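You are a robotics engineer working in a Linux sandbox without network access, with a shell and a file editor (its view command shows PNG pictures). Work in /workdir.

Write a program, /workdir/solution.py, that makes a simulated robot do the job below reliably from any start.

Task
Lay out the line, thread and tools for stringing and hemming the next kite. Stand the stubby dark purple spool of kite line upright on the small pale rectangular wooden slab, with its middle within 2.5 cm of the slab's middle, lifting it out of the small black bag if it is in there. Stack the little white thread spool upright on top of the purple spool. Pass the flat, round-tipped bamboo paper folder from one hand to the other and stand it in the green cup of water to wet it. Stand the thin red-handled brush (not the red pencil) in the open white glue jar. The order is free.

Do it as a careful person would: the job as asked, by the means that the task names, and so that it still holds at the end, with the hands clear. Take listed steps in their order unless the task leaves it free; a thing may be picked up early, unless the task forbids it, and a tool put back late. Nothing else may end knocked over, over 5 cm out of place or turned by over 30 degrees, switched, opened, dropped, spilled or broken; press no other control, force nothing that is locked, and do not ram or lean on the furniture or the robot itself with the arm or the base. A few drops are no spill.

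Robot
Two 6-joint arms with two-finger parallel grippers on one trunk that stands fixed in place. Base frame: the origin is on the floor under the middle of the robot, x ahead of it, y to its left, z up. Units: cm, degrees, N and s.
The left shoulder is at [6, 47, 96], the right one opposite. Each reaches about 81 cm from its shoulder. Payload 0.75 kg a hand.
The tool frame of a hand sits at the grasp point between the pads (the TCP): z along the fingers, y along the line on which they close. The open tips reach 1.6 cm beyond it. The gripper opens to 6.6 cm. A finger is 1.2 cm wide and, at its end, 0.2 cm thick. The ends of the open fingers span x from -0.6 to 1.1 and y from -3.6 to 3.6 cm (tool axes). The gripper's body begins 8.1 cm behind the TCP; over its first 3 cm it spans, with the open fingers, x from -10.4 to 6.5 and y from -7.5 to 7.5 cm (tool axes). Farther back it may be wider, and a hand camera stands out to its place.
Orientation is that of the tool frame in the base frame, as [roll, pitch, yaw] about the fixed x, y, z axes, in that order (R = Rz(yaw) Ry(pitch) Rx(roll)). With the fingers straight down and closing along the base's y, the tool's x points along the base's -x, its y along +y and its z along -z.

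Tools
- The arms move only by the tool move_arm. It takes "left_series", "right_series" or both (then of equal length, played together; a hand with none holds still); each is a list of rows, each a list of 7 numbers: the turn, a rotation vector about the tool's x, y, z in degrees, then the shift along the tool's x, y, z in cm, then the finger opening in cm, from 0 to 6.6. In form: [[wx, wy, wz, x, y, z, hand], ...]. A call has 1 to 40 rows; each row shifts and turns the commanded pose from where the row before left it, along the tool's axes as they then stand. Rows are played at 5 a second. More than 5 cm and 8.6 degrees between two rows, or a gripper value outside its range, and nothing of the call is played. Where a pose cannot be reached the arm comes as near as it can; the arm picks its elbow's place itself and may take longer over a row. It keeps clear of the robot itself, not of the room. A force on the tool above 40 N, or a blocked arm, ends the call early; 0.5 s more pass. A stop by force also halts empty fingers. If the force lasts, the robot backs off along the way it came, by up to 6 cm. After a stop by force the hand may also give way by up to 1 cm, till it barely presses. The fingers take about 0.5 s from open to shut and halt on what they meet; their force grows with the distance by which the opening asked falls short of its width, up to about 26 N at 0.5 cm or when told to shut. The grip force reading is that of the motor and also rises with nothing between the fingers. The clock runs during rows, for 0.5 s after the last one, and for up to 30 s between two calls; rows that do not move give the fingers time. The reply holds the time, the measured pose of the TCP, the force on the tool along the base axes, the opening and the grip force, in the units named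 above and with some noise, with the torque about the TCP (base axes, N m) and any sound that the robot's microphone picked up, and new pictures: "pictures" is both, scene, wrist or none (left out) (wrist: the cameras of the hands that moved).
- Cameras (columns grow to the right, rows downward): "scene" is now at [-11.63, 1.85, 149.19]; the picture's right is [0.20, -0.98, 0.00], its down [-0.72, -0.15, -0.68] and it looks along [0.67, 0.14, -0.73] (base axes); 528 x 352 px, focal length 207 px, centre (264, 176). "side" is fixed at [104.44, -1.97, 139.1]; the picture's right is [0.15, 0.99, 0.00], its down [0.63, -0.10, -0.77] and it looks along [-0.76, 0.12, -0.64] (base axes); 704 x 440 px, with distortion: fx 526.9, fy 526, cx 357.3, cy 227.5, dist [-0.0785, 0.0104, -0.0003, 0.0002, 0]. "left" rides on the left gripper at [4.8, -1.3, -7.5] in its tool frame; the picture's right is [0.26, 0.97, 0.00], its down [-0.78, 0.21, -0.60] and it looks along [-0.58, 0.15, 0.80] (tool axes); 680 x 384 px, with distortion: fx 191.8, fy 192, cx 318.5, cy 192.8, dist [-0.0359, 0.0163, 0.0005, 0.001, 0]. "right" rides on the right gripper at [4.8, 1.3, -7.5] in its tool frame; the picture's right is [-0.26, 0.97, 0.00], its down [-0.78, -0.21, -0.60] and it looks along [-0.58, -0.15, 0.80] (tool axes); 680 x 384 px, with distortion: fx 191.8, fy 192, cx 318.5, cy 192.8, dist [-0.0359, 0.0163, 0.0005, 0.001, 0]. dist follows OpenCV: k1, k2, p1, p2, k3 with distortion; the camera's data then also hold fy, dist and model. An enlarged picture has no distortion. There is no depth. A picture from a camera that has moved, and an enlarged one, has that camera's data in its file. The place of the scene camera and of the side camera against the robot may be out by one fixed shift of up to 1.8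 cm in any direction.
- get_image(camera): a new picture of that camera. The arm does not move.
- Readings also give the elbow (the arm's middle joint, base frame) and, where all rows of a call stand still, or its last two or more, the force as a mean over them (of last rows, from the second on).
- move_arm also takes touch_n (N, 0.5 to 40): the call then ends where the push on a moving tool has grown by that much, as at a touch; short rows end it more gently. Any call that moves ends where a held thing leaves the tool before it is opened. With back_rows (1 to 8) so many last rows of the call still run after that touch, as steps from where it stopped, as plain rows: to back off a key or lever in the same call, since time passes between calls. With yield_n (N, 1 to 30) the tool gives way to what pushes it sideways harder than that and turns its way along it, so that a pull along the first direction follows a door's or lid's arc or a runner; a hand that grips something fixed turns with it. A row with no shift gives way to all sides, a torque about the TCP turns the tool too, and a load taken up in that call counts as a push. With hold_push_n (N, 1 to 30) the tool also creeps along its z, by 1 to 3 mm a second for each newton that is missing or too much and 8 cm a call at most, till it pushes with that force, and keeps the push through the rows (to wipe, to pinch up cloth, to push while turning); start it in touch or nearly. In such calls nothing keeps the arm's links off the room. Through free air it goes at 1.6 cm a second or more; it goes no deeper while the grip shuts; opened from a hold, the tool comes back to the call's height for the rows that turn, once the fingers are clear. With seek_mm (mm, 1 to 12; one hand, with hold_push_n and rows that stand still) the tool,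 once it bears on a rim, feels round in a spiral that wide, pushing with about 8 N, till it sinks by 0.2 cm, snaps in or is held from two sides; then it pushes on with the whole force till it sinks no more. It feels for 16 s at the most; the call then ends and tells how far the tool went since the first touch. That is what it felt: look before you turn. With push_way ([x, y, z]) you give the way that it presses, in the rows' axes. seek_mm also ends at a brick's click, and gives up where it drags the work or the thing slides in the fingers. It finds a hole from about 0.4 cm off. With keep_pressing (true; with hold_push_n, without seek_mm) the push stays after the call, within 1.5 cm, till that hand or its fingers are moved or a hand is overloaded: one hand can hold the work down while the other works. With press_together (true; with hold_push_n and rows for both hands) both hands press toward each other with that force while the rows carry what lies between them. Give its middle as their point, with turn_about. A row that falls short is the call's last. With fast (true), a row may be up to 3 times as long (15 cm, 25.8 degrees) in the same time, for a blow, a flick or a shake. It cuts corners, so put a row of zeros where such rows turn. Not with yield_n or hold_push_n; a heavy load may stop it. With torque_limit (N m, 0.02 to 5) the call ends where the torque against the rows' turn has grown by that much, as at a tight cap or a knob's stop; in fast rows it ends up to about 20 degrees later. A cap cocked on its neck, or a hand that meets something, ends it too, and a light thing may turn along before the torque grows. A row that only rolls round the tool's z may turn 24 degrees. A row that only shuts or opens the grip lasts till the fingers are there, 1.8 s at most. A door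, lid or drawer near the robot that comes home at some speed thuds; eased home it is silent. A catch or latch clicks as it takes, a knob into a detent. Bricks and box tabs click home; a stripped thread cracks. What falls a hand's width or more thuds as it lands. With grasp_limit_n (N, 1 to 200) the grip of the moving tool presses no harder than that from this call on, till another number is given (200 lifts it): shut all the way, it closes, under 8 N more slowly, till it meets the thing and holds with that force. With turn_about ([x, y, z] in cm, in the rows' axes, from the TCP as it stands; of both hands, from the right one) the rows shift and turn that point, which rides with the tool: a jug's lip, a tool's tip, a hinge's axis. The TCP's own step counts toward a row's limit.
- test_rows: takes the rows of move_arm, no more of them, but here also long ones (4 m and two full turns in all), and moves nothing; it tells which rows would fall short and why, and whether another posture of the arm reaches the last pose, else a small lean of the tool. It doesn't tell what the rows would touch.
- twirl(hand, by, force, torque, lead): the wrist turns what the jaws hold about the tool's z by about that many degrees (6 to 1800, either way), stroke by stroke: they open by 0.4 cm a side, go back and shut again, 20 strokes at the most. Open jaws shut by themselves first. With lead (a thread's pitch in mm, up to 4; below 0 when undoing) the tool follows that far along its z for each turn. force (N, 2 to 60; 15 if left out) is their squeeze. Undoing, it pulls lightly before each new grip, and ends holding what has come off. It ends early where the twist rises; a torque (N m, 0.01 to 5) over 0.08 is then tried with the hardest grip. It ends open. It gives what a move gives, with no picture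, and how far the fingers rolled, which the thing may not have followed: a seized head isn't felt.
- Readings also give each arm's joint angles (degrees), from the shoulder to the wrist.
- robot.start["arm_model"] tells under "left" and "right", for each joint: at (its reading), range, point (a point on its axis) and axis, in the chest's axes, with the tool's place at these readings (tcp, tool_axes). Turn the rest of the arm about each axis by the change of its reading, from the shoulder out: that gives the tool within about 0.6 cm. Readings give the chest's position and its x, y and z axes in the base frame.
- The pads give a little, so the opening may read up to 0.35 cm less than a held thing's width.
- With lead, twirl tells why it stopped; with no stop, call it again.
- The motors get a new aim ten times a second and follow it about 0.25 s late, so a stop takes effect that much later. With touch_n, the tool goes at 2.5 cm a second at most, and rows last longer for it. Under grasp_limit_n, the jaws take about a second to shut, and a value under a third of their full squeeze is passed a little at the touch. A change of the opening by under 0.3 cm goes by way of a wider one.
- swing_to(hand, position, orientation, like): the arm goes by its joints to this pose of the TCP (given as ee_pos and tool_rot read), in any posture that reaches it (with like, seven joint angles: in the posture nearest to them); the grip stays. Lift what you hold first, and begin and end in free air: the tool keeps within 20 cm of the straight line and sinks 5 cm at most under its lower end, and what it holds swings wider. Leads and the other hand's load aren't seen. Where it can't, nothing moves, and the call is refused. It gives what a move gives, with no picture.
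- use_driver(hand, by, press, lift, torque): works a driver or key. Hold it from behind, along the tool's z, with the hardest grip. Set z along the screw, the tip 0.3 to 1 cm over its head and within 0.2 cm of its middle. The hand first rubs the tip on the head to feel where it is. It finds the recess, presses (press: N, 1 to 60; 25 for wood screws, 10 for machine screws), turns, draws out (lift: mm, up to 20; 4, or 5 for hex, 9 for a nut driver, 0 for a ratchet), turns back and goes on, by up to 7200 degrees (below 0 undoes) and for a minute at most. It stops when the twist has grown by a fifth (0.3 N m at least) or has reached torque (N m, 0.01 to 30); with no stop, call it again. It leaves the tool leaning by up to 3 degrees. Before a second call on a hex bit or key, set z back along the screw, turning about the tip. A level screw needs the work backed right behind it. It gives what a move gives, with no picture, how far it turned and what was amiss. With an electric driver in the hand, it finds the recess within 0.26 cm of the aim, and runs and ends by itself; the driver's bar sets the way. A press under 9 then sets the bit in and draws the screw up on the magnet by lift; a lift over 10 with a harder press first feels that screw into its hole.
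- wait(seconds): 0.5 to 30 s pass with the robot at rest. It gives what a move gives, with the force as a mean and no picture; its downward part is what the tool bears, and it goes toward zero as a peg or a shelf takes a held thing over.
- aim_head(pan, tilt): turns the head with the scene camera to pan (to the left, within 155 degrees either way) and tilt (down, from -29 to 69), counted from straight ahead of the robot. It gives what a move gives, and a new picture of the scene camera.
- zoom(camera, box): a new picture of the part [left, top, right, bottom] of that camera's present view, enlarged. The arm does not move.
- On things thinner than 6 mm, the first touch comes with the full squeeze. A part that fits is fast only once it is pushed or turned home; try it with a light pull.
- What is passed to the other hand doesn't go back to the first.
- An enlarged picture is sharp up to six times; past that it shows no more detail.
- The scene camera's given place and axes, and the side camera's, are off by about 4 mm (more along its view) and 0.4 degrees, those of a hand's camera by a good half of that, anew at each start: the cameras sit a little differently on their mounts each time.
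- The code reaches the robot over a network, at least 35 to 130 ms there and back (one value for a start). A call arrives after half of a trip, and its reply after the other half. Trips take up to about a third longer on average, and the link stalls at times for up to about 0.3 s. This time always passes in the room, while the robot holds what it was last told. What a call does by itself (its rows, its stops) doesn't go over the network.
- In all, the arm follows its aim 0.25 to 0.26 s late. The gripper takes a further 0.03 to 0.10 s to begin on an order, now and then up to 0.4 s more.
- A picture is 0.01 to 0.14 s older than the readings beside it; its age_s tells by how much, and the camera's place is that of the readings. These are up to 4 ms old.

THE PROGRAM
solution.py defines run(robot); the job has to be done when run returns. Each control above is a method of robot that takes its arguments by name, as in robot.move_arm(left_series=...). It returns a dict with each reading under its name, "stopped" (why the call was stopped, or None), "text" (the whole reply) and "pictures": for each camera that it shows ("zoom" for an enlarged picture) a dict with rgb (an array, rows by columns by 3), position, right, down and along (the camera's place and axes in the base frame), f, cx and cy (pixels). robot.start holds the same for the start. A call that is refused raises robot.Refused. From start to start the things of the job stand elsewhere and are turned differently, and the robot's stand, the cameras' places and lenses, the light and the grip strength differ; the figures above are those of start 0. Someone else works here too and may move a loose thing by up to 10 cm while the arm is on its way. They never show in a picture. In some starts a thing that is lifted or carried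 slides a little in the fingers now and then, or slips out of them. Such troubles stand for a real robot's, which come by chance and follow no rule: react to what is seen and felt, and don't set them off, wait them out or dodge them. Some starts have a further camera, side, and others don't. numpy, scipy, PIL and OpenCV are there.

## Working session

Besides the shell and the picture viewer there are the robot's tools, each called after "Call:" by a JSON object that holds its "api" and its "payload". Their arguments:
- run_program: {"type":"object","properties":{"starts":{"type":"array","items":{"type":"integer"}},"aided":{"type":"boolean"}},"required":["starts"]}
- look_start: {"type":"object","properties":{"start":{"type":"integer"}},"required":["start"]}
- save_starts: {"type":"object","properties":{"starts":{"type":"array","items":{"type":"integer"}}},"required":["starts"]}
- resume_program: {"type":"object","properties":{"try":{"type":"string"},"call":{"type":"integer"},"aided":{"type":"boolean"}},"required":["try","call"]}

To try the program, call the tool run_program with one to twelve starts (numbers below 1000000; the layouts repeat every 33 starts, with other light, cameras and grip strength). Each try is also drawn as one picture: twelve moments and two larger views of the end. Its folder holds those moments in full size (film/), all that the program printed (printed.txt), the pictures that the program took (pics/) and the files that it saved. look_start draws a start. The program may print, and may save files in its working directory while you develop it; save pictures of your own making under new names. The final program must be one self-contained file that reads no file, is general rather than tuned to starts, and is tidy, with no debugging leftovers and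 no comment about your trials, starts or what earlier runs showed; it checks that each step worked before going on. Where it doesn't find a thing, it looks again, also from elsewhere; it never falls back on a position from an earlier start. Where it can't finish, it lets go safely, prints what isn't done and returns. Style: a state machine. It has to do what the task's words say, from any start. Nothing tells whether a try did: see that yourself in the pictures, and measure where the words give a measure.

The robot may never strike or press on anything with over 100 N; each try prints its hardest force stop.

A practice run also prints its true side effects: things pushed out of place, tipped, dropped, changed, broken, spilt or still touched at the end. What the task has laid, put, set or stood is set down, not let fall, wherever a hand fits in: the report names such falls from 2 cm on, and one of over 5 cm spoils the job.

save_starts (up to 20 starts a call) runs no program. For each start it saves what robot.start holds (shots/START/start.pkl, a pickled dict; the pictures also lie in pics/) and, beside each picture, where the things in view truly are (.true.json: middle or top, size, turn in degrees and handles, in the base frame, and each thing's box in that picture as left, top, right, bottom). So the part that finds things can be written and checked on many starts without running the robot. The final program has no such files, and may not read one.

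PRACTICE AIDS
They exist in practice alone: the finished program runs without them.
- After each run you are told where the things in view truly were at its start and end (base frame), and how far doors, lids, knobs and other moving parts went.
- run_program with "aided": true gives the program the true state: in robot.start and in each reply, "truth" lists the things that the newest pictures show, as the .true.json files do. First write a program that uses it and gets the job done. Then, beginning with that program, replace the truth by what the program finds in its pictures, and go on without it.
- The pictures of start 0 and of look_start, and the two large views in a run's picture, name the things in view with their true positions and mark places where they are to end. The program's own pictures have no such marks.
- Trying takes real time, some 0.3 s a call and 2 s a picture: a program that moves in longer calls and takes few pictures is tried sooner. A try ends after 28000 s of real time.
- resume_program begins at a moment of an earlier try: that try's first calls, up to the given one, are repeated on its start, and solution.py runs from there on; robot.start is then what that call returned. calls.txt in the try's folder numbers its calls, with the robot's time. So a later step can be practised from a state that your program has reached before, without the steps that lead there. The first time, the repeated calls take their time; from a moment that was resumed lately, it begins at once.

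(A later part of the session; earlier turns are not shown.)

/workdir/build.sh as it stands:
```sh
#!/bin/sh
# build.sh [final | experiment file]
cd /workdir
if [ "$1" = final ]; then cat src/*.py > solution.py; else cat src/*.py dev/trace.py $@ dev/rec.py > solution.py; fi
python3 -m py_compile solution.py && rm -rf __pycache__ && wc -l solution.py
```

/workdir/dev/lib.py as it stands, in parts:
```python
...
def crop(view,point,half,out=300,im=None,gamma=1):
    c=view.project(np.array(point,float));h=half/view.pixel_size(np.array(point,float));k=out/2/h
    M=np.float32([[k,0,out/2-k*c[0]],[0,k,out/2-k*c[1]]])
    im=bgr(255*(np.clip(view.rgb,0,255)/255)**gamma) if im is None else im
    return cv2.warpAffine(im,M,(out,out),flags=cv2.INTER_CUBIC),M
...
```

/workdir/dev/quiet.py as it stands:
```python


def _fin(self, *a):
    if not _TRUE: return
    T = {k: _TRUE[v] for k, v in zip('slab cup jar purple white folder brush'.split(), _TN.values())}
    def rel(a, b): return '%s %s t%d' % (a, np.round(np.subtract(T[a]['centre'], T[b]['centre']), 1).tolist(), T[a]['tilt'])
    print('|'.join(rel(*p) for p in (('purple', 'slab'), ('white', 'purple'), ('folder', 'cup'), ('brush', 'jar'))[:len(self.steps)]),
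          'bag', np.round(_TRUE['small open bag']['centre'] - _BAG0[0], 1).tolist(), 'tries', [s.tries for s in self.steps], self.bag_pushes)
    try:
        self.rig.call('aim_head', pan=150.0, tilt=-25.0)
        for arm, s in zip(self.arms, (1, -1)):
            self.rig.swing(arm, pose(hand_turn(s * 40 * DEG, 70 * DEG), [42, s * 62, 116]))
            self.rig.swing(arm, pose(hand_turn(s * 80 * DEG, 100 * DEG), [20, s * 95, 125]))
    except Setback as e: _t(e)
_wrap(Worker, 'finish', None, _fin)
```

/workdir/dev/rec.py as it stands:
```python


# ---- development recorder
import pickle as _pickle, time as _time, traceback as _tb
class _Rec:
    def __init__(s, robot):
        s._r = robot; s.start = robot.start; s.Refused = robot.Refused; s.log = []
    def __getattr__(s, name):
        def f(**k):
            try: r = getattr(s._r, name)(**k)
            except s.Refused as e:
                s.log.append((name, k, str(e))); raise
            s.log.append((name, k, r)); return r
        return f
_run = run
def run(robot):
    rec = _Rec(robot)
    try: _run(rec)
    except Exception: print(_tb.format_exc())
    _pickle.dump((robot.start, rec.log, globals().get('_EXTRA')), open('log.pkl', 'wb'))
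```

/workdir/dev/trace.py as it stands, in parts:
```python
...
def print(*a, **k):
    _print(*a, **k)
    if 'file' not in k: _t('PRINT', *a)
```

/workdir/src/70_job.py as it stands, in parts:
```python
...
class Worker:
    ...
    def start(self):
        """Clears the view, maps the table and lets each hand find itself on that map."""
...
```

```bash
cd /workdir && ls runs/020_start405/film runs/020_start405/pics | head -70 | tr '\n' ' '; sed -n 558,717p solution.py; sed -n 1069,1266p solution.py; ./build.sh dev/quiet.py
```

```text
runs/020_start405/film: 00_0s.png 01_23s.png 02_48s.png 03_75s.png 04_92s.png 05_112s.png 06_132s.png 07_160s.png 08_188s.png 09_240s.png 10_283s.png 11_326s.png  runs/020_start405/pics: 000_left.json 000_left.png 000_right.json 000_right.png 000_scene.json 000_scene.png 000_side.json 000_side.png 003_scene.json 003_scene.png 004_zoom.json 004_zoom.png 005_zoom.json 005_zoom.png 006_zoom.json 006_zoom.png 007_zoom.json 007_zoom.png 008_left.json 008_left.png 009_right.json 009_right.png 010_left.json 010_left.png 011_right.json 011_right.png 012_zoom.json 012_zoom.png 014_zoom.json 014_zoom.png 015_zoom.json 015_zoom.png 016_zoom.json 016_zoom.png 019_left.json 019_left.png 021_left.json 021_left.png 025_right.json 025_right.png 028_right.json 028_right.png 032_left.json 032_left.png 033_zoom.json 033_zoom.png 035_left.json 035_left.png 036_zoom.json 036_zoom.png 043_left.json 043_left.png 044_zoom.json 044_zoom.png 071_left.json # ---------------------------------------------------------------- the robot

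class Setback(Exception):
    """A step did not work out; the job looks afresh and tries again."""


def between(arm, start, end):
    """Poses on a straight line, turned as the joints would turn the tool on their own way."""
    a, b = arm.angles_for(start), arm.angles_for(end)
    count = int(max(length(end[:3, 3] - start[:3, 3]) / 1.5, np.abs(b - a).max() / (5 * DEG))) + 2
    share = np.linspace(0, 1, count)[1:, None]
    poses = arm.true_pose(a + share * (b - a))
    poses[:, :3, 3] = start[:3, 3] + share * (end[:3, 3] - start[:3, 3])
    return poses


def route(arm, stops):
    """The poses from where the hand is through all the stops."""
    stops = [arm.pose, *stops]
    return np.concatenate([between(arm, a, b) for a, b in zip(stops, stops[1:])])


class Rig:
    """Moves the arms and takes the pictures."""

    WORKPLACE = np.array([43.0, 5.0, TABLE])

    def __init__(self, robot):
        self.robot = robot
        self.arms = {side: Arm(robot.start, side) for side in SIDES}
        self.head = robot.start["pictures"]["scene"]
        self.head_error = np.zeros(3)
        self.table = None
        self.wood = {}

    def call(self, control, **arguments):
        try:
            reply = getattr(self.robot, control)(**arguments)
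        except self.robot.Refused as refusal:
            raise Setback(f"{control} was refused: {refusal}") from refusal
        if "left_ee_pos" in reply:
            for arm in self.arms.values():
                arm.read(reply)
        return reply

    def order(self, arm, command, control, **arguments):
        """Sends an arm to a joint command. If it falls short, its aim is no longer known."""
        known, arm.aim_known, arm.command = arm.aim_known, False, arm.angles
        reply = self.call(control, **arguments)
        if reply["stopped"] or "out of reach" in reply["text"]:
            arm.command = arm.angles
            raise Setback(f"the {arm.side} arm fell short: {reply['stopped'] or 'out of reach'}")
        arm.aim_known, arm.command = known, command

    def swing(self, arm, target):
        """Goes to a pose by an absolute order, after which the arm's aim is known."""
        angles = arm.angles_for(target)
        aim = arm.skeleton(angles)[2]
        turn = Rotation.from_matrix(aim[:3, :3]).as_euler("xyz", degrees=True)
        self.order(arm, angles, "swing_to", hand=arm.side, position=aim[:3, 3].tolist(), orientation=turn.tolist())
        arm.aim_known = True

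    def play(self, arm, commands, openings):
        """Plays joint commands as rows of move_arm."""
        for first in range(0, len(commands), 40):
            part = commands[first:first + 40]
            aims = arm.skeleton(np.vstack([arm.command, part]))[2]
            steps = inv(aims[:-1]) @ aims[1:]
            rows = np.c_[rotvec(steps[:, :3, :3]) / DEG, steps[:, :3, 3], openings[first:first + 40]]
            arm.jaws = rows[-1, 6]
            self.order(arm, part[-1], "move_arm", **{arm.side + "_series": rows.round(5).tolist()})

    def move(self, arm, stops, speed=18.0, opening=None, touching=False):
        """Moves smoothly through the stops, at up to about this many cm a second."""
        path = np.concatenate([[arm.pose], route(arm, stops)])
        angles, steps = arm.angles_for(path), inv(path[:-1]) @ path[1:]
        turning = min(7.0, 1.5 + speed * 0.4) * DEG
        rows = np.max([length(steps[:, :3, 3]) / (speed / 5), length(rotvec(steps[:, :3, :3])) / turning,
                       np.abs(np.diff(angles, axis=0)).max(1) / (1.3 * turning)], 0)
        due = np.r_[0, np.cumsum(rows + 1e-6)]
        count = np.arange(int(np.ceil(due[-1] + 1.8)))
        pace = np.minimum(1, np.minimum((count + 1) / 2, (count[::-1] + 0.7) / 3))
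        times = np.r_[np.cumsum(pace) / pace.sum(), 1] * due[-1]
        wanted = np.stack([np.interp(times, due, joint) for joint in angles.T], 1)
        before = arm.angles
        self.play(arm, arm.commands_along(wanted), np.full(len(wanted), arm.jaws if opening is None else opening))
        if arm.aim_known and not touching:
            arm.learn_friction(wanted[-1], arm.angles - before)

    def settle(self, arm, target, within=0.12):
        """Nudges the hand till it is on the target."""
        for _ in range(2):
            if within < length(arm.pose[:3, 3] - target[:3, 3]) < 1.2:
                self.move(arm, [target], speed=3)

    def grip(self, arm, *openings):
        """Sets the jaws to each opening in turn while the arm stands still."""
        self.play(arm, np.tile(arm.command, (len(openings), 1)), np.clip(openings, 0, OPEN))

    def map_table(self):
        """Turns the head to the table and maps that; gives the view from which it did."""
        sight = self.WORKPLACE - self.head["position"]
        tilt = np.arctan2(-sight[2], length(sight[:2])) / DEG
        self.head = self.call("aim_head", pan=0.0, tilt=float(tilt))["pictures"]["scene"]
        view = self.scene_view()
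        self.table = TableMap(view)
        return self.prepare(view, "scene")

    def lower_head(self, view, by):
        """Corrects the scene camera's height above the table, which sets the map's scale."""
        self.head_error = by * Z
        view.pose = shifted(view.pose, -by * Z)
        self.table = TableMap(view)

    def find_mount(self, arm):
        pictures = self.hand_picture(arm), self.robot.start["pictures"][arm.side]
        arm.camera = shifted(arm.camera, mount_error([View(picture, arm.camera) for picture in pictures]))

    def prepare(self, view, camera):
        """Marks what the robot hides in a view and finds the table's colour in it."""
        for arm in self.arms.values():
            parts = [apply(arm.pose, part) for part in hand_parts(arm.opening)]
            (elbow, wrist, _), girth = arm.skeleton(arm.angles), lattice(*[[-3.5, 3.5]] * 3)
            parts += [np.vstack([elbow + girth, end + girth]) for end in (arm.shoulder, wrist)]
            if camera == "scene":
                parts.append(arm.plate([0, 1.2], [0, PLATE_FRONT - 0.5]))
            view.clear = view.without(parts[:4] if camera == arm.side else parts)
        if self.table:
            wood = self.table.colour_in(view)
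            view.wood = self.wood[camera] = self.wood.get(camera, self.wood.get("scene")) if wood is None else wood
        return view

    def scene_view(self, point=WORKPLACE, tiles=2, focal=850):
        """An enlarged picture from the scene camera, put together from tiles x tiles zooms."""
        size = np.array(self.head["rgb"].shape[1::-1])
        span = np.round(size / np.gcd(*size) * np.ceil(np.gcd(*size) * self.head["f"] / focal))
        middle = View(self.head, camera_pose(self.head)).project(point + self.head_error)
        corner = np.clip(np.round(middle - span * tiles / 2), 0, size - span * tiles)

        def tile(column, row):
            low = corner + span * [column, row]
            return self.call("zoom", camera="scene", box=[int(v) for v in (*low, *(low + span))])["pictures"]["zoom"]

        grid = [[tile(column, row) for column in range(tiles)] for row in range(tiles)]
        picture = dict(grid[0][0], rgb=stitch([stitch([t["rgb"] for t in row], 1) for row in grid], 0))
        return self.prepare(View(picture, shifted(camera_pose(picture), -self.head_error)), "scene")

    def hand_picture(self, arm):
        return self.call("get_image", camera=arm.side)["pictures"][arm.side]

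    def hand_view(self, arm):
        """A picture from a hand's camera, by which the arm also learns where it really is."""
        view = self.prepare(View(self.hand_picture(arm), arm.pose @ arm.camera), arm.side)
        located = self.table.locate(view)
        if located:
            arm.learn(*located)
            view.pose = arm.pose @ arm.camera
        return view


# ---------------------------------------------------------------- planning

HOVER = 7.0  # how far above a grip the hand stops to look
RETREAT = 7.0  # how far a hand draws back from what it has let go


def gap_to(points, poses, corners):
    """For each pose of a convex body: about how far it stays from the nearest of the points."""
    faces = np.unique(ConvexHull(corners).equations.round(3), axis=0)
    heights = np.float32(faces @ inv(poses)).reshape(-1, 4) @ np.float32(np.c_[points, np.ones(len(points))].T)
    return heights.reshape(len(poses), len(faces), len(points)).max(1).min(1)


def room_for(corners, poses, obstacles):
    """The same, with the table as a further obstacle."""
    return np.minimum(gap_to(obstacles, poses, corners), apply(poses, corners)[..., 2].min(-1) - TABLE)


def hand_room(poses, opening, obstacles):
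    """The room around a hand. Only its fingers may come near things and down to the table."""
    parts = hand_parts(opening)
    return np.min([gap_to(obstacles, poses, part) for part in parts[:2]]
                  + [room_for(part, poses, obstacles) - 0.5 for part in parts[2:]], 0)


def effort(arm, poses, ways, opening, obstacles):
    """A cost for each tool pose, with its ways in and out; infinite where it can't be taken."""
    stations = [poses] + [shifted(poses, way) for way in ways]
    slack = np.min([arm.slack(station) for station in stations], 0)
    cost, fit = np.full(len(poses), np.inf), slack > 1.5
    room = np.min([hand_room(station[fit], opening, obstacles) for station in stations], 0)
    tilt = np.arccos(np.clip(-poses[fit, 2, 2], -1, 1))
    cost[fit] = np.where(room > 0.1, 6 / (slack[fit] + 3) + 0.5 / (np.abs(room) + 0.3) + 0.4 * tilt ** 2, np.inf)
    return cost


@dataclass
class Places:
    """Poses to which a thing may be brought, the ways back from them, and their own costs."""

    poses: np.ndarray
    ways: np.ndarray
    costs: np.ndarray


@dataclass
class Choice:
    """A tool pose, or a thing's pose with the way back from it, and what it costs."""

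    cost: float = np.inf
    pose: np.ndarray = None
    way: np.ndarray = None

    def __bool__(self):
        return bool(np.isfinite(self.cost))


class Planner:
    """Chooses grips, places and ways that are within reach and clear of everything else."""

    # The second hand takes the folder's square end, in line with it and by its flat faces.
    END_GRIPS = pose(about(Z, [90 * DEG, -90 * DEG]) @ about(X, 180 * DEG), 5.75 * Z) @ pose(place=-PAD_MIDDLE * X)

    def __init__(self, bench):
        self.bench = bench
        self.snagged = []  # the lines on which the jaws closed when the bag came along

    def pick_opening(self, thing):
        return thing.width + (0.8 if self.bench.bag.touches(thing) else 1.7)

    @staticmethod
    def release_opening(thing):
        return min(OPEN, thing.width + 2.2)

    @staticmethod
    def way_out(thing, tools):
        """A stick is left by drawing straight back, a spool by rising."""
        return -RETREAT * tools[..., :3, 2] if thing.is_stick else RETREAT * Z

    def grips(self, arm, thing, holds):
        """Tool poses that take a thing at these places along its axis, and their costs."""
        headings = circle(15) if thing.stands else bearing(thing.pose[:3, 2]) + circle(180)
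        heading, tilt, hold = combinations(headings, np.arange(-40, 57, 8) * DEG, holds)
        turns, points = hand_turn(heading, tilt), apply(thing.pose, np.outer(hold, Z))
        bag, by_bag = self.bench.bag, self.bench.bag.touches(thing)
        under = np.minimum(0.6 if by_bag else 1.3, points[:, 2] - self.bench.support(points, thing.width / 2 + 0.8))
        pads = PAD_MIDDLE * X + np.outer(FINGERTIP - (under - 0.55 * np.abs(np.sin(tilt))) / np.cos(tilt), Z)
        poses = pose(turns, points) @ pose(place=-pads)
        costs = effort(arm, poses, [HOVER * Z], self.pick_opening(thing), self.bench.obstacles(thing, not by_bag))
        costs += (0.2 if thing.is_stick else 1.2) * tilt ** 2 + 0.05 * np.abs(hold - holds[0])
        if by_bag:
            side = -1 if bag.holds(thing) else 1  # both fingers belong on the spool's side of the wall
            for finger in (-1, 1):
                costs += 1.5 * np.exp(-0.5 * side * bag.gap(points + finger * turns[..., 1] * thing.half[0]))
            costs += 0.6 * np.maximum(turns[:, 0, 0], 0)  # so that the hand's motor doesn't hide the bag
            costs[(np.abs(tilt) > 25 * DEG) & (bag.holds(thing) and not thing.stands)] = np.inf
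            for jaws in self.snagged:
                costs += 1.5 * (turns[..., 1] @ jaws) ** 8
        return poses, costs

    def poking(self, arm, tips, headings, opening, ways, ignored=None):
        """The best tool pose that brings the fingertips to a point by the bag, and on by these ways."""
        heading, veer, tilt = combinations(headings, np.arange(-30, 31, 15) * DEG, np.arange(-40, 41, 10) * DEG)
        poses = pose(hand_turn(heading + veer, tilt), tips) @ pose(place=[-PAD_MIDDLE, 0, -FINGERTIP])
        costs = effort(arm, poses, ways, opening, self.bench.obstacles(ignored, False)) + 3 * veer ** 2 + 2 * tilt ** 2
        return Choice(costs.min(), poses[costs.argmin()])

    def goals(self, thing, target):
        """Where a thing may end: a stick slightly aslant in its vessel, a spool upright on top."""
        if thing.is_stick:
            toward, lean, spin = combinations(circle(30), [11 * DEG, 19 * DEG], circle(30))
            turns = about(Z, toward) @ about(Y, lean) @ about(Z, spin + toward / 2)
            poses = thing.sunk(target, turns, np.full(len(turns), target.half[0] - 2.05), 0.75)
            to_mouth = target.top - apply(poses, [-thing.half[2] * Z])[:, 0]
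            return Places(poses, 1.3 * to_mouth, 2 * (lean - 11 * DEG))
        yaw, flip = combinations(circle(15), circle(180))
        poses = pose(about(Z, yaw) @ about(X, flip), target.top + Z * (thing.half[2] + 0.05))
        return Places(poses, np.tile(3 * Z, (len(poses), 1)), np.zeros(len(poses)))

    def spare_places(self, arm, thing):
        """Free places on the table, from which a lying thing is easy to stand up."""
        points, obstacles = self.bench.rig.table.roomy, self.bench.obstacles(thing)
        index, veer, spin = combinations(np.arange(0, len(points), len(points) // 40 + 1), circle(45), circle(180))
        reach = points[index] - arm.shoulder
        upright = thing.stands and not thing.is_stick
        turns = about(Z, veer) @ about(X, spin) if upright else lying(bearing(-reach) + veer) @ about(Z, spin)
        poses = pose(turns, points[index] + Z * (thing.half[2 if upright else 0] + 0.1))
        room = gap_to(obstacles, poses, lattice(*np.outer(thing.half, [-1, 1])))
        costs = np.abs(length(reach[:, :2]) - 52) / 8 + (0 if upright else 3 * (1 - np.cos(veer)))
        return Places(poses, np.tile(4 * Z, (len(poses), 1)), np.where(room > 2.5, costs, np.inf))

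    def meetings(self, giver, taker):
        """Where the folder may be held out for the other hand to take it."""
        folder, obstacles = self.bench.folder, self.bench.obstacles(self.bench.folder)
        x, y, z, veer, slope, spin = combinations([-5, 2, 9], [-12, -3, 6], [9, 13, 19], [-25 * DEG, 0, 25 * DEG],
                                                  [35 * DEG, 50 * DEG], circle(180))
        turns = about(Z, bearing(taker.shoulder - giver.shoulder) + veer) @ about(Y, 90 * DEG - slope) @ about(Z, spin)
        poses = pose(turns, np.c_[self.bench.rig.table.roomy[:, 0].min() + 12 + x, y, TABLE + z])
        costs = np.min([self.taking_effort(taker, poses @ grip) for grip in self.END_GRIPS], 0) + 0.05 * z
        room = room_for(lattice(*np.outer(folder.half, [-1, 1])), poses, obstacles)
        standing = np.array([thing.place for thing in self.bench.things[1:] if thing.seen and thing.stands])
        costs += 3 / (length((poses[:, None, :3, 3] - standing)[..., :2]).min(1) + 1)
        return Places(poses, np.zeros((len(poses), 3)), np.where(room > 2, costs, np.inf))

    def taking_effort(self, taker, tools):
        return effort(taker, tools, [-RETREAT * tools[:, :3, 2]], OPEN, self.bench.obstacles(self.bench.folder))

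    def room_between_hands(self, tool):
        """How far a hand that holds the folder so, in its frame, stays from the taking hand."""
        points = np.vstack([filled(part, 2) for part in hand_parts(self.release_opening(self.bench.folder))])
        return np.min([gap_to(points, inv(tool) @ grip, part) for grip in self.END_GRIPS for part in hand_parts(4)], 0)

    def placing(self, arm, thing, grip, places):
        """The best of the places for a thing that sits in the tool frame at `grip`."""
        usable = np.flatnonzero(np.isfinite(places.costs))
        tools, ways = places.poses[usable] @ inv(grip), places.ways[usable]
        if not len(usable):
            return Choice()
        costs = places.costs[usable] + effort(arm, tools, [ways, self.way_out(thing, tools)],
                                              self.release_opening(thing), self.bench.obstacles(thing))
        sight = unit(tools[:, :3, 3] - self.bench.rig.head["position"])
        costs += 2.5 * np.maximum((tools[:, :3, 2] * sight)[:, :2].sum(1), 0) ** 2  # such a hand blocks the view
        return Choice(costs.min(), places.poses[usable][costs.argmin()], ways[costs.argmin()])

    def picking(self, arm, thing, holds, places, to_pass=False):
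        """The best grip by which a thing can be both taken and brought to one of the places."""
        poses, costs = self.grips(arm, thing, holds)
        if to_pass:
            room = self.room_between_hands(inv(thing.pose) @ poses)
            costs += np.where(room > 1.5, 2 / np.maximum(room, 1.5), np.inf)
        best = Choice()
        for i in np.argsort(costs):
            if costs[i] + places.costs.min() + 0.4 >= best.cost:
                break
            cost = costs[i] + self.placing(arm, thing, inv(poses[i]) @ thing.pose, places).cost
            if cost < best.cost:
                best = Choice(cost, poses[i])
        return best

    def way(self, arm, target, opening, load=None, grip=None):
        """Stops on the lowest way to a target that keeps the hand and its load well clear."""
        obstacles, start, ways = self.bench.obstacles(load), arm.pose, []
        for height in np.arange(min(start[2, 3], target[2, 3]), max(start[2, 3], target[2, 3], 98) + 6, 3):
            stops = [shifted(end, Z * (height - end[2, 3])) for end in (start, target) if end[2, 3] < height] + [target]
            poses = route(arm, stops)
            room = hand_room(poses, opening, obstacles)
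            room = np.minimum(room, poses[:, 2, 3] - FINGERTIP - TABLE)
            if load:
                room = np.minimum(room, room_for(lattice(*np.outer(load.half, [-1, 1])), poses @ grip, obstacles))
            from_ends = np.minimum(*[length((poses - end)[:, :2, 3]) + length((poses - end)[:, :3, :3]).sum(1) * 4
                                     for end in (start, target)])
            lack = np.max(np.minimum(2.5, min(room[0], room[-1]) - 0.3 + from_ends) - room)
            ways.append((max(lack, 0) + 0.3 * max(0, -arm.slack(poses).min()), stops))
            if ways[-1][0] == 0:
                break
        return min(ways, key=lambda entry: entry[0])[1]


1775 solution.py
```

Call:
{"api": "run_program", "payload": {"starts": [405], "aided": true}}

```text
start 405: the program ran to its end; ended at 259 s after 162 calls; force stops 0; side effects: none; picture: runs/021_start405/film.png
truly, at the start (base frame, cm): line spool middle [57.5, -20.1, 73.8], turned -34.0 degrees; dye sample board middle [40.6, -5.2, 72.2], turned 16.0 degrees; thread spool middle [27.9, -3.5, 73.9], turned -84.0 degrees; bamboo paper folder middle [38.0, -22.5, 72.1], turned 20.0 degrees; rinse cup middle [48.5, 31.4, 76.1], turned -34.0 degrees; glue brush middle [33.1, 12.7, 72.1], turned -13.0 degrees; glue jar middle [54.2, 18.0, 76.4], turned -118.0 degrees; paper offcut middle [54.0, -3.7, 72.0], its own corners [[51.8, 0.2, 71.8], [52.8, -5.0, 72.2], [55.7, -8.0, 71.8], [54.9, 2.4, 71.8]], 100% lying open; paper offcut middle [57.2, -0.3, 71.9], its own corners [[55.0, 2.7, 71.8], [51.9, 0.4, 71.8], [60.8, -3.6, 71.8], [60.5, -0.3, 71.8]], 100% lying open; paper offcut middle [60.2, 3.0, 71.9], its own corners [[58.2, 4.3, 72.3], [58.5, 0.6, 71.9],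 [61.7, -0.5, 71.8], [61.8, 5.4, 71.8]], 100% lying open; paper offcut middle [53.5, -10.8, 72.0], its own corners [[49.9, -9.4, 71.8], [51.0, -12.0, 71.8], [54.4, -12.3, 72.1], [56.8, -9.5, 71.8]], 100% lying open; paper offcut middle [57.3, -8.5, 72.0], its own corners [[55.2, -7.7, 71.9], [55.7, -8.7, 71.9], [59.5, -10.0, 71.8], [58.1, -7.8, 71.8]], 100% lying open; paper offcut middle [59.7, -6.4, 72.0], its own corners [[59.2, -3.9, 71.8], [58.3, -8.0, 71.8], [60.8, -7.3, 72.0], [60.9, -5.3, 71.8]], 100% lying open
truly, at the end (base frame, cm): line spool middle [40.8, -5.1, 74.7], turned 74.0 degrees; dye sample board middle [40.6, -5.2, 72.2], turned 16.0 degrees; thread spool middle [40.8, -5.2, 78.8], turned -149.0 degrees; bamboo paper folder middle [49.1, 33.2, 78.7], turned -112.0 degrees; rinse cup middle [48.5, 31.4, 76.1], turned -34.0 degrees; glue brush middle [54.5, 16.2, 80.6], turned 97.0 degrees; glue jar middle [54.2, 18.0, 76.4], turned -118.0 degrees
All done.
purple [0.2, 0.1, 2.5] t0|white [0.0, -0.1, 4.1] t0|folder [0.6, 1.8, 2.6] t56|brush [0.3, -1.8, 4.2] t73 bag [0.3, -0.1, 0.0] tries [1, 1, 1, 1] 0
```

```bash
cd /workdir && ls runs/020_start405/pics | grep png | tr '\n' ' ' | cut -c1-900; python - <<'E'
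from PIL import Image
r='runs/020_start405/'
fs=[r+'film/03_75s.png',r+'film/04_92s.png',r+'pics/043_left.png',r+'pics/044_zoom.png']
ims=[Image.open(f).convert('RGB') for f in fs]
print([i.size for i in ims])
W=Image.new('RGB',(1600,1000))
for k,i in enumerate(ims):
    if k<2: i=i.crop((0,40,300,240))
    i=i.resize((800,int(800*i.size[1]/i.size[0])),Image.LANCZOS)
    W.paste(i,((k%2)*800,(k//2)*500))
W.save('/tmp/a.png')
E
cat > solution.py <<'E'
def run(robot):
    print(robot.start["text"][:900])
E
```

```text
000_left.png 000_right.png 000_scene.png 000_side.png 003_scene.png 004_zoom.png 005_zoom.png 006_zoom.png 007_zoom.png 008_left.png 009_right.png 010_left.png 011_right.png 012_zoom.png 014_zoom.png 015_zoom.png 016_zoom.png 019_left.png 021_left.png 025_right.png 028_right.png 032_left.png 033_zoom.png 035_left.png 036_zoom.png 043_left.png 044_zoom.png 071_left.png 072_right.png 073_zoom.png 074_zoom.png 075_zoom.png 076_zoom.png 079_left.png 080_zoom.png 082_left.png 083_zoom.png 095_left.png 096_right.png 098_zoom.png 099_zoom.png 100_zoom.png 101_zoom.png 104_left.png 105_zoom.png 107_left.png 108_zoom.png 114_left.png 115_zoom.png 118_left.png 119_zoom.png 125_left.png 126_right.png 127_zoom.png 128_zoom.png 129_zoom.png 130_zoom.png 132_right.png 133_zoom.png 136_right.png 137_zoom.png 139_right.png 140_zoom.png 142_right.png 143_zoom.png 148_right.png 149_zoom.png 153_left.png 1
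[(640, 400), (640, 400), (680, 384), (528, 352)]
```

View /tmp/a.png

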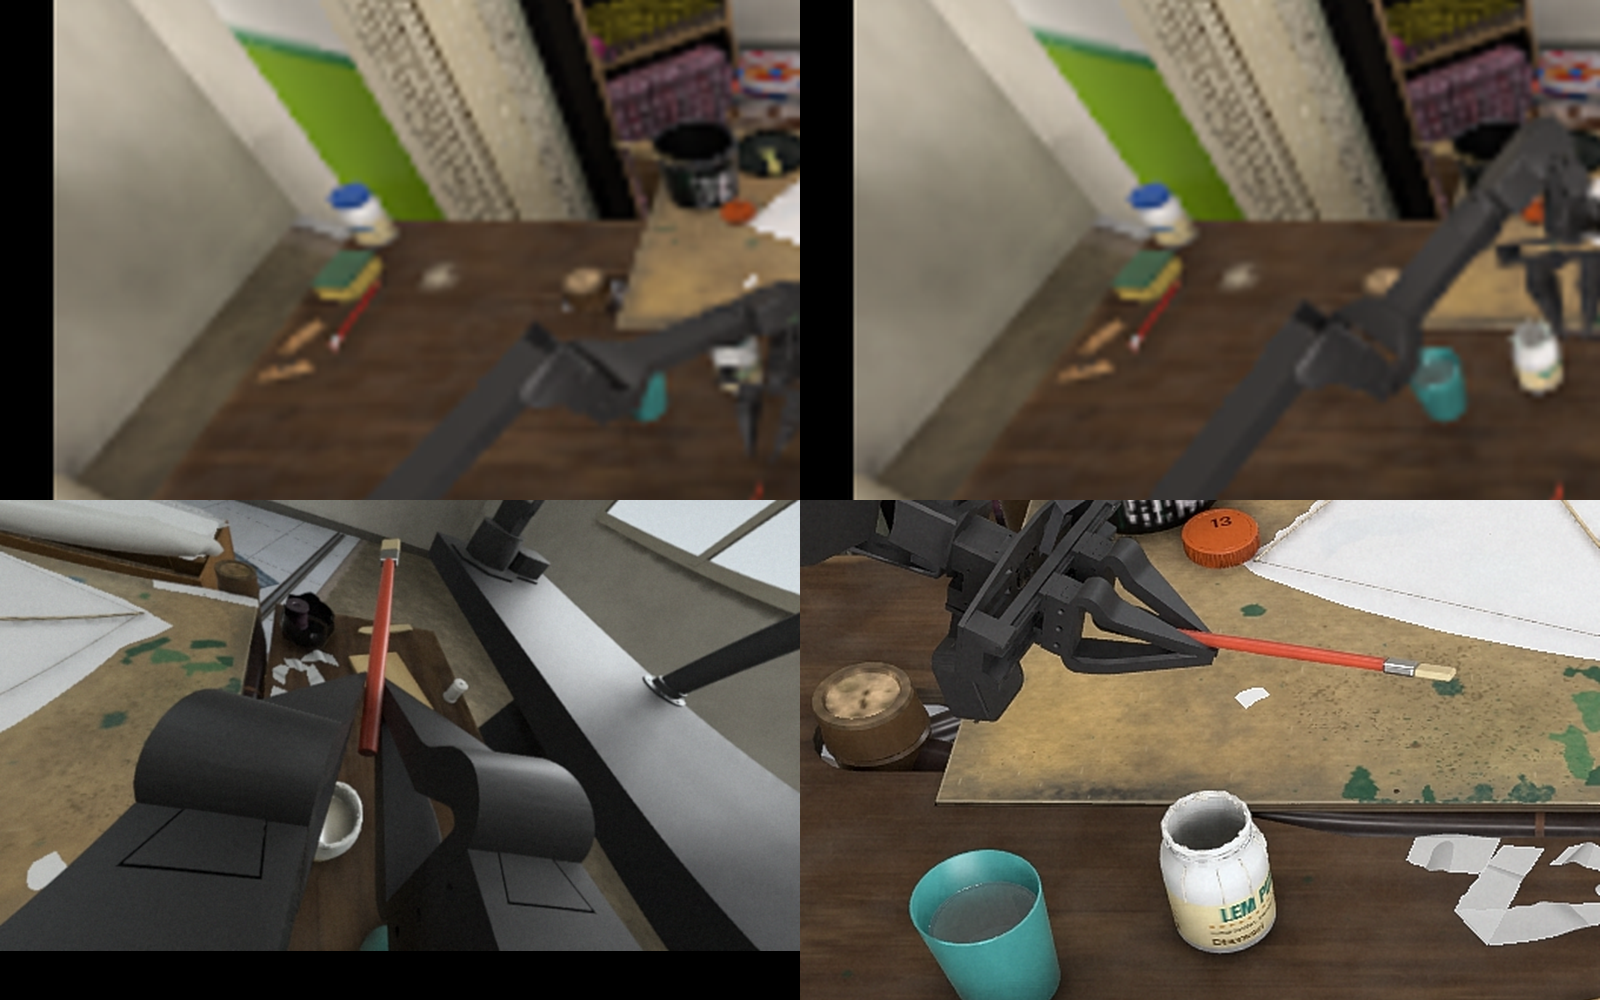

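Call:
{"api": "resume_program", "payload": {"try": "020_start405", "call": 38}}

```text
start 405: the program ran to its end; ended at 70 s after 0 calls; force stops 0; side effects: glue brush is still touched; picture: runs/022_start405/film.png
truly, at the start (base frame, cm): line spool middle [57.5, -20.1, 73.8], turned -34.0 degrees; dye sample board middle [40.6, -5.2, 72.2], turned 16.0 degrees; thread spool middle [27.9, -3.5, 73.9], turned -84.0 degrees; bamboo paper folder middle [38.0, -22.5, 72.1], turned 20.0 degrees; rinse cup middle [48.5, 31.4, 76.1], turned -34.0 degrees; glue brush middle [33.1, 12.7, 72.1], turned -13.0 degrees; glue jar middle [54.2, 18.0, 76.4], turned -118.0 degrees; paper offcut middle [54.0, -3.7, 72.0], its own corners [[51.8, 0.2, 71.8], [52.8, -5.0, 72.2], [55.7, -8.0, 71.8], [54.9, 2.4, 71.8]], 100% lying open; paper offcut middle [57.2, -0.3, 71.9], its own corners [[55.0, 2.7, 71.8], [51.9, 0.4, 71.8], [60.8, -3.6, 71.8], [60.5, -0.3, 71.8]], 100% lying open; paper offcut middle [60.2, 3.0, 71.9], its own corners [[58.2, 4.3, 72.3], [58.5, 0.6, 71.9], [61.7, -0.5, 71.8], [61.8, 5.4, 71.8]], 100% lying open; paper offcut middle [53.5, -10.8, 72.0], its own corners [[49.9, -9.4, 71.8], [51.0, -12.0, 71.8], [54.4, -12.3, 72.1], [56.8, -9.5, 71.8]], 100% lying open; paper offcut middle [57.3, -8.5, 72.0], its own corners [[55.2, -7.7, 71.9], [55.7, -8.7, 71.9], [59.5, -10.0, 71.8], [58.1, -7.8, 71.8]], 100% lying open; paper offcut middle [59.7, -6.4, 72.0], its own corners [[59.2, -3.9, 71.8], [58.3, -8.0, 71.8], [60.8, -7.3, 72.0], [60.9, -5.3, 71.8]], 100% lying open
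truly, at the end (base frame, cm): line spool middle [57.5, -20.1, 73.8], turned -34.0 degrees; dye sample board middle [40.6, -5.2, 72.2], turned 16.0 degrees; thread spool middle [27.9, -3.5, 73.9], turned -84.0 degrees; bamboo paper folder middle [38.0, -22.5, 72.1], turned 20.0 degrees; rinse cup middle [48.5, 31.4, 76.1], turned -34.0 degrees; glue brush middle [25.7, 14.9, 80.8], turned 168.0 degrees; glue jar middle [54.2, 18.0, 76.4], turned -118.0 degrees; paper offcut middle [54.0, -3.7, 72.0], its own corners [[51.8, 0.2, 71.8], [52.8, -5.0, 72.2], [55.7, -8.0, 71.8], [54.9, 2.4, 71.8]], 100% lying open; paper offcut middle [57.2, -0.3, 71.9], its own corners [[55.0, 2.7, 71.8], [51.9, 0.4, 71.8], [60.8, -3.6, 71.8], [60.5, -0.3, 71.8]], 100% lying open; paper offcut middle [60.2, 3.0, 71.9], its own corners [[58.2, 4.3, 72.3], [58.5, 0.6, 71.9], [61.7, -0.5, 71.8], [61.8, 5.4, 71.8]], 100% lying open; paper offcut middle [53.5, -10.8, 72.0], its own corners [[49.9, -9.4, 71.8], [51.0, -12.0, 71.8], [54.4, -12.3, 72.1], [56.8, -9.5, 71.8]], 100% lying open; paper offcut middle [57.3, -8.5, 72.0], its own corners [[55.2, -7.7, 71.9], [55.7, -8.7, 71.9], [59.5, -10.0, 71.8], [58.1, -7.8, 71.8]], 100% lying open; small open bag middle [55.6, -18.1, 73.5]; paper offcut middle [59.7, -6.4, 72.0], its own corners [[59.2, -3.9, 71.8], [58.3, -8.0, 71.8], [60.8, -7.3, 72.0], [60.9, -5.3, 71.8]], 100% lying open; paper strip middle [73.3, -25.0, 72.0], its own corners [[64.8, -23.2, 72.0], [65.1, -25.7, 72.0], [82.0, -26.1, 72.0], [81.3, -24.0, 72.0]], 100% lying open
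clock: 69.5
left_ee_pos: [31.6, 13.06, 79.02]
left_tool_rot: [-175.1, -50.3, 163.0]
left_ft_force: [-9.1, 15.0, 5.4]
left_wrist_torque: [0.12, 0.42, -0.09]
left_gripper_width: 0.53
left_gripper_force: 24.4
left_joint angles: [42.1, 58.8, 0.0, 60.6, 24.6, 105.2, 24.0]
left_elbow: [27.31, 27.71, 106.39]
right_ee_pos: [43.5, -36.48, 100.87]
right_tool_rot: [176.5, 24.3, -116.2]
right_ft_force: [6.0, 0.6, -1.1]
right_wrist_torque: [-0.08, 0.09, 0.02]
right_gripper_width: 6.6
right_gripper_force: 0.0
right_joint angles: [4.3, -0.1, 0.0, 103.5, 24.3, 68.7, -67.6]
right_elbow: [11.9, -46.6, 125.99]
left joints allow a turn about the tool's z of: [190.0, -150.0]
chest position: [-0.01, -0.0, 96.01]
chest axes: [[1.0, 0.0, 0.0], [0.0, 1.0, 0.0], [0.0, 0.0, 1.0]]
head pan, tilt: [0.0, 53.8]
```

```bash
cd /workdir && cat > solution.py <<'E'
def run(robot):
    print("\n".join(l for l in robot.start["text"].split("\n") if not l.startswith(("right","chest","head","truth")))[:1200])
E
cat dev/quiet.py
```

```text
def _fin(self, *a):
    if not _TRUE: return
    T = {k: _TRUE[v] for k, v in zip('slab cup jar purple white folder brush'.split(), _TN.values())}
    def rel(a, b): return '%s %s t%d' % (a, np.round(np.subtract(T[a]['centre'], T[b]['centre']), 1).tolist(), T[a]['tilt'])
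    print('|'.join(rel(*p) for p in (('purple', 'slab'), ('white', 'purple'), ('folder', 'cup'), ('brush', 'jar'))[:len(self.steps)]),
          'bag', np.round(_TRUE['small open bag']['centre'] - _BAG0[0], 1).tolist(), 'tries', [s.tries for s in self.steps], self.bag_pushes)
    try:
        self.rig.call('aim_head', pan=150.0, tilt=-25.0)
        for arm, s in zip(self.arms, (1, -1)):
            self.rig.swing(arm, pose(hand_turn(s * 40 * DEG, 70 * DEG), [42, s * 62, 116]))
            self.rig.swing(arm, pose(hand_turn(s * 80 * DEG, 100 * DEG), [20, s * 95, 125]))
    except Setback as e: _t(e)
_wrap(Worker, 'finish', None, _fin)
```

Call:
{"api": "resume_program", "payload": {"try": "020_start405", "call": 39}}

```text
start 405: the program ran to its end; ended at 72 s after 0 calls; force stops 0; side effects: glue brush is still touched; picture: runs/023_start405/film.png
truly, at the start (base frame, cm): line spool middle [57.5, -20.1, 73.8], turned -34.0 degrees; dye sample board middle [40.6, -5.2, 72.2], turned 16.0 degrees; thread spool middle [27.9, -3.5, 73.9], turned -84.0 degrees; bamboo paper folder middle [38.0, -22.5, 72.1], turned 20.0 degrees; rinse cup middle [48.5, 31.4, 76.1], turned -34.0 degrees; glue brush middle [33.1, 12.7, 72.1], turned -13.0 degrees; glue jar middle [54.2, 18.0, 76.4], turned -118.0 degrees; paper offcut middle [54.0, -3.7, 72.0], its own corners [[51.8, 0.2, 71.8], [52.8, -5.0, 72.2], [55.7, -8.0, 71.8], [54.9, 2.4, 71.8]], 100% lying open; paper offcut middle [57.2, -0.3, 71.9], its own corners [[55.0, 2.7, 71.8], [51.9, 0.4, 71.8], [60.8, -3.6, 71.8], [60.5, -0.3, 71.8]], 100% lying open; paper offcut middle [60.2, 3.0, 71.9], its own corners [[58.2, 4.3, 72.3], [58.5, 0.6, 71.9], [61.7, -0.5, 71.8], [61.8, 5.4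, 71.8]], 100% lying open; paper offcut middle [53.5, -10.8, 72.0], its own corners [[49.9, -9.4, 71.8], [51.0, -12.0, 71.8], [54.4, -12.3, 72.1], [56.8, -9.5, 71.8]], 100% lying open; paper offcut middle [57.3, -8.5, 72.0], its own corners [[55.2, -7.7, 71.9], [55.7, -8.7, 71.9], [59.5, -10.0, 71.8], [58.1, -7.8, 71.8]], 100% lying open; paper offcut middle [59.7, -6.4, 72.0], its own corners [[59.2, -3.9, 71.8], [58.3, -8.0, 71.8], [60.8, -7.3, 72.0], [60.9, -5.3, 71.8]], 100% lying open
truly, at the end (base frame, cm): line spool middle [57.5, -20.1, 73.8], turned -34.0 degrees; dye sample board middle [40.6, -5.2, 72.2], turned 16.0 degrees; thread spool middle [27.9, -3.5, 73.9], turned -84.0 degrees; bamboo paper folder middle [38.0, -22.5, 72.1], turned 20.0 degrees; rinse cup middle [48.5, 31.4, 76.1], turned -34.0 degrees; glue brush middle [25.4, 14.6, 78.0], turned 166.0 degrees; glue jar middle [54.2, 18.0, 76.4], turned -118.0 degrees; paper offcut middle [54.0, -3.7, 72.0], its own corners [[51.8, 0.2, 71.8], [52.8, -5.0, 72.2], [55.7, -8.0, 71.8], [54.9, 2.4, 71.8]], 100% lying open; paper offcut middle [57.2, -0.3, 71.9], its own corners [[55.0, 2.7, 71.8], [51.9, 0.4, 71.8], [60.8, -3.6, 71.8], [60.5, -0.3, 71.8]], 100% lying open; paper offcut middle [60.2, 3.0, 71.9], its own corners [[58.2, 4.3, 72.3], [58.5, 0.6, 71.9], [61.7, -0.5, 71.8], [61.8, 5.4, 71.8]], 100% lying open; paper offcut middle [53.5, -10.8, 72.0], its own corners [[49.9, -9.4, 71.8], [51.0, -12.0, 71.8], [54.4, -12.3, 72.1], [56.8, -9.5, 71.8]], 100% lying open; paper offcut middle [57.3, -8.5, 72.0], its own corners [[55.2, -7.7, 71.9], [55.7, -8.7, 71.9], [59.5, -10.0, 71.8], [58.1, -7.8, 71.8]], 100% lying open; paper offcut middle [59.7, -6.4, 72.0], its own corners [[59.2,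 -3.9, 71.8], [58.3, -8.0, 71.8], [60.8, -7.3, 72.0], [60.9, -5.3, 71.8]], 100% lying open; small open bag middle [55.6, -18.1, 73.5]; paper strip middle [73.3, -25.0, 72.0], its own corners [[64.8, -23.2, 72.0], [65.1, -25.7, 72.0], [82.0, -26.1, 72.0], [81.3, -24.0, 72.0]], 100% lying open
clock: 72.2
left_ee_pos: [31.07, 12.58, 75.15]
left_tool_rot: [-174.5, -50.6, 162.5]
left_ft_force: [-12.5, 14.7, 7.6]
left_wrist_torque: [0.24, 0.25, -0.19]
left_gripper_width: 0.56
left_gripper_force: 24.4
left_joint angles: [42.7, 63.9, 0.0, 58.6, 25.1, 102.4, 22.9]
left_elbow: [27.71, 26.91, 103.89]
left joints allow a turn about the tool's z of: [190.0, -150.0]
```

Call:
{"api": "resume_program", "payload": {"try": "020_start405", "call": 43}}

```text
start 405: the program ran to its end; ended at 77 s after 0 calls; force stops 1, the hardest at 40 N; side effects: none; picture: runs/024_start405/film.png
truly, at the start (base frame, cm): line spool middle [57.5, -20.1, 73.8], turned -34.0 degrees; dye sample board middle [40.6, -5.2, 72.2], turned 16.0 degrees; thread spool middle [27.9, -3.5, 73.9], turned -84.0 degrees; bamboo paper folder middle [38.0, -22.5, 72.1], turned 20.0 degrees; rinse cup middle [48.5, 31.4, 76.1], turned -34.0 degrees; glue brush middle [33.1, 12.7, 72.1], turned -13.0 degrees; glue jar middle [54.2, 18.0, 76.4], turned -118.0 degrees; paper offcut middle [54.0, -3.7, 72.0], its own corners [[51.8, 0.2, 71.8], [52.8, -5.0, 72.2], [55.7, -8.0, 71.8], [54.9, 2.4, 71.8]], 100% lying open; paper offcut middle [57.2, -0.3, 71.9], its own corners [[55.0, 2.7, 71.8], [51.9, 0.4, 71.8], [60.8, -3.6, 71.8], [60.5, -0.3, 71.8]], 100% lying open; paper offcut middle [60.2, 3.0, 71.9], its own corners [[58.2, 4.3, 72.3], [58.5, 0.6, 71.9], [61.7, -0.5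, 71.8], [61.8, 5.4, 71.8]], 100% lying open; paper offcut middle [53.5, -10.8, 72.0], its own corners [[49.9, -9.4, 71.8], [51.0, -12.0, 71.8], [54.4, -12.3, 72.1], [56.8, -9.5, 71.8]], 100% lying open; paper offcut middle [57.3, -8.5, 72.0], its own corners [[55.2, -7.7, 71.9], [55.7, -8.7, 71.9], [59.5, -10.0, 71.8], [58.1, -7.8, 71.8]], 100% lying open; paper offcut middle [59.7, -6.4, 72.0], its own corners [[59.2, -3.9, 71.8], [58.3, -8.0, 71.8], [60.8, -7.3, 72.0], [60.9, -5.3, 71.8]], 100% lying open
truly, at the end (base frame, cm): line spool middle [57.5, -20.1, 73.8], turned -34.0 degrees; dye sample board middle [40.6, -5.2, 72.2], turned 16.0 degrees; thread spool middle [27.9, -3.5, 73.9], turned -84.0 degrees; bamboo paper folder middle [38.0, -22.5, 72.1], turned 20.0 degrees; rinse cup middle [48.5, 31.4, 76.1], turned -34.0 degrees; glue brush middle [26.2, 15.2, 72.1], turned 165.0 degrees; glue jar middle [54.2, 18.0, 76.4], turned -118.0 degrees; paper offcut middle [54.0, -3.7, 72.0], its own corners [[51.8, 0.2, 71.8], [52.8, -5.0, 72.2], [55.7, -8.0, 71.8], [54.9, 2.4, 71.8]], 100% lying open; paper offcut middle [57.2, -0.3, 71.9], its own corners [[55.0, 2.7, 71.8], [51.9, 0.4, 71.8], [60.8, -3.6, 71.8], [60.5, -0.3, 71.8]], 100% lying open; paper offcut middle [60.2, 3.0, 71.9], its own corners [[58.2, 4.3, 72.3], [58.5, 0.6, 71.9], [61.7, -0.5, 71.8], [61.8, 5.4, 71.8]], 100% lying open; paper offcut middle [53.5, -10.8, 72.0], its own corners [[49.9, -9.4, 71.8], [51.0, -12.0, 71.8], [54.4, -12.3, 72.1], [56.8, -9.5, 71.8]], 100% lying open; paper offcut middle [57.3, -8.5, 72.0], its own corners [[55.2, -7.7, 71.9], [55.7, -8.7, 71.9], [59.5, -10.0, 71.8], [58.1, -7.8, 71.8]], 100% lying open; paper offcut middle [59.7, -6.4, 72.0], its own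 corners [[59.2, -3.9, 71.8], [58.3, -8.0, 71.8], [60.8, -7.3, 72.0], [60.9, -5.3, 71.8]], 100% lying open; small open bag middle [55.6, -18.1, 73.5]; paper scrap middle [76.3, 18.3, 72.1], its own corners [[75.0, 18.7, 72.0], [76.5, 17.0, 72.0], [77.4, 17.6, 72.0], [76.2, 19.7, 72.0]], 100% lying open; paper strip middle [73.3, -25.0, 72.0], its own corners [[64.8, -23.2, 72.0], [65.1, -25.7, 72.0], [82.0, -26.1, 72.0], [81.3, -24.0, 72.0]], 100% lying open
clock: 77.3
left_ee_pos: [35.61, 11.39, 79.48]
left_tool_rot: [-173.3, -50.4, 161.9]
left_ft_force: [6.1, -2.8, 0.2]
left_wrist_torque: [-0.02, 0.11, -0.03]
left_gripper_width: 2.76
left_gripper_force: 0.2
left_joint angles: [40.4, 69.6, 0.0, 37.4, 26.5, 116.8, 27.9]
left_elbow: [29.01, 27.41, 100.89]
left hand out of reach, approached as far as the arm can: row 2 (row 2: joint 2 at its end (1 is at the shoulder); short by 0.9 cm and 0.0 degrees)
left joints allow a turn about the tool's z of: [200.0, -140.0]
stops so far: 1, the hardest at 40 N
stopped in row 2 (left hand): the force on the tool passed its limit at 40 N (the readings are from after the stop); the commanded pose is now the measured one
```

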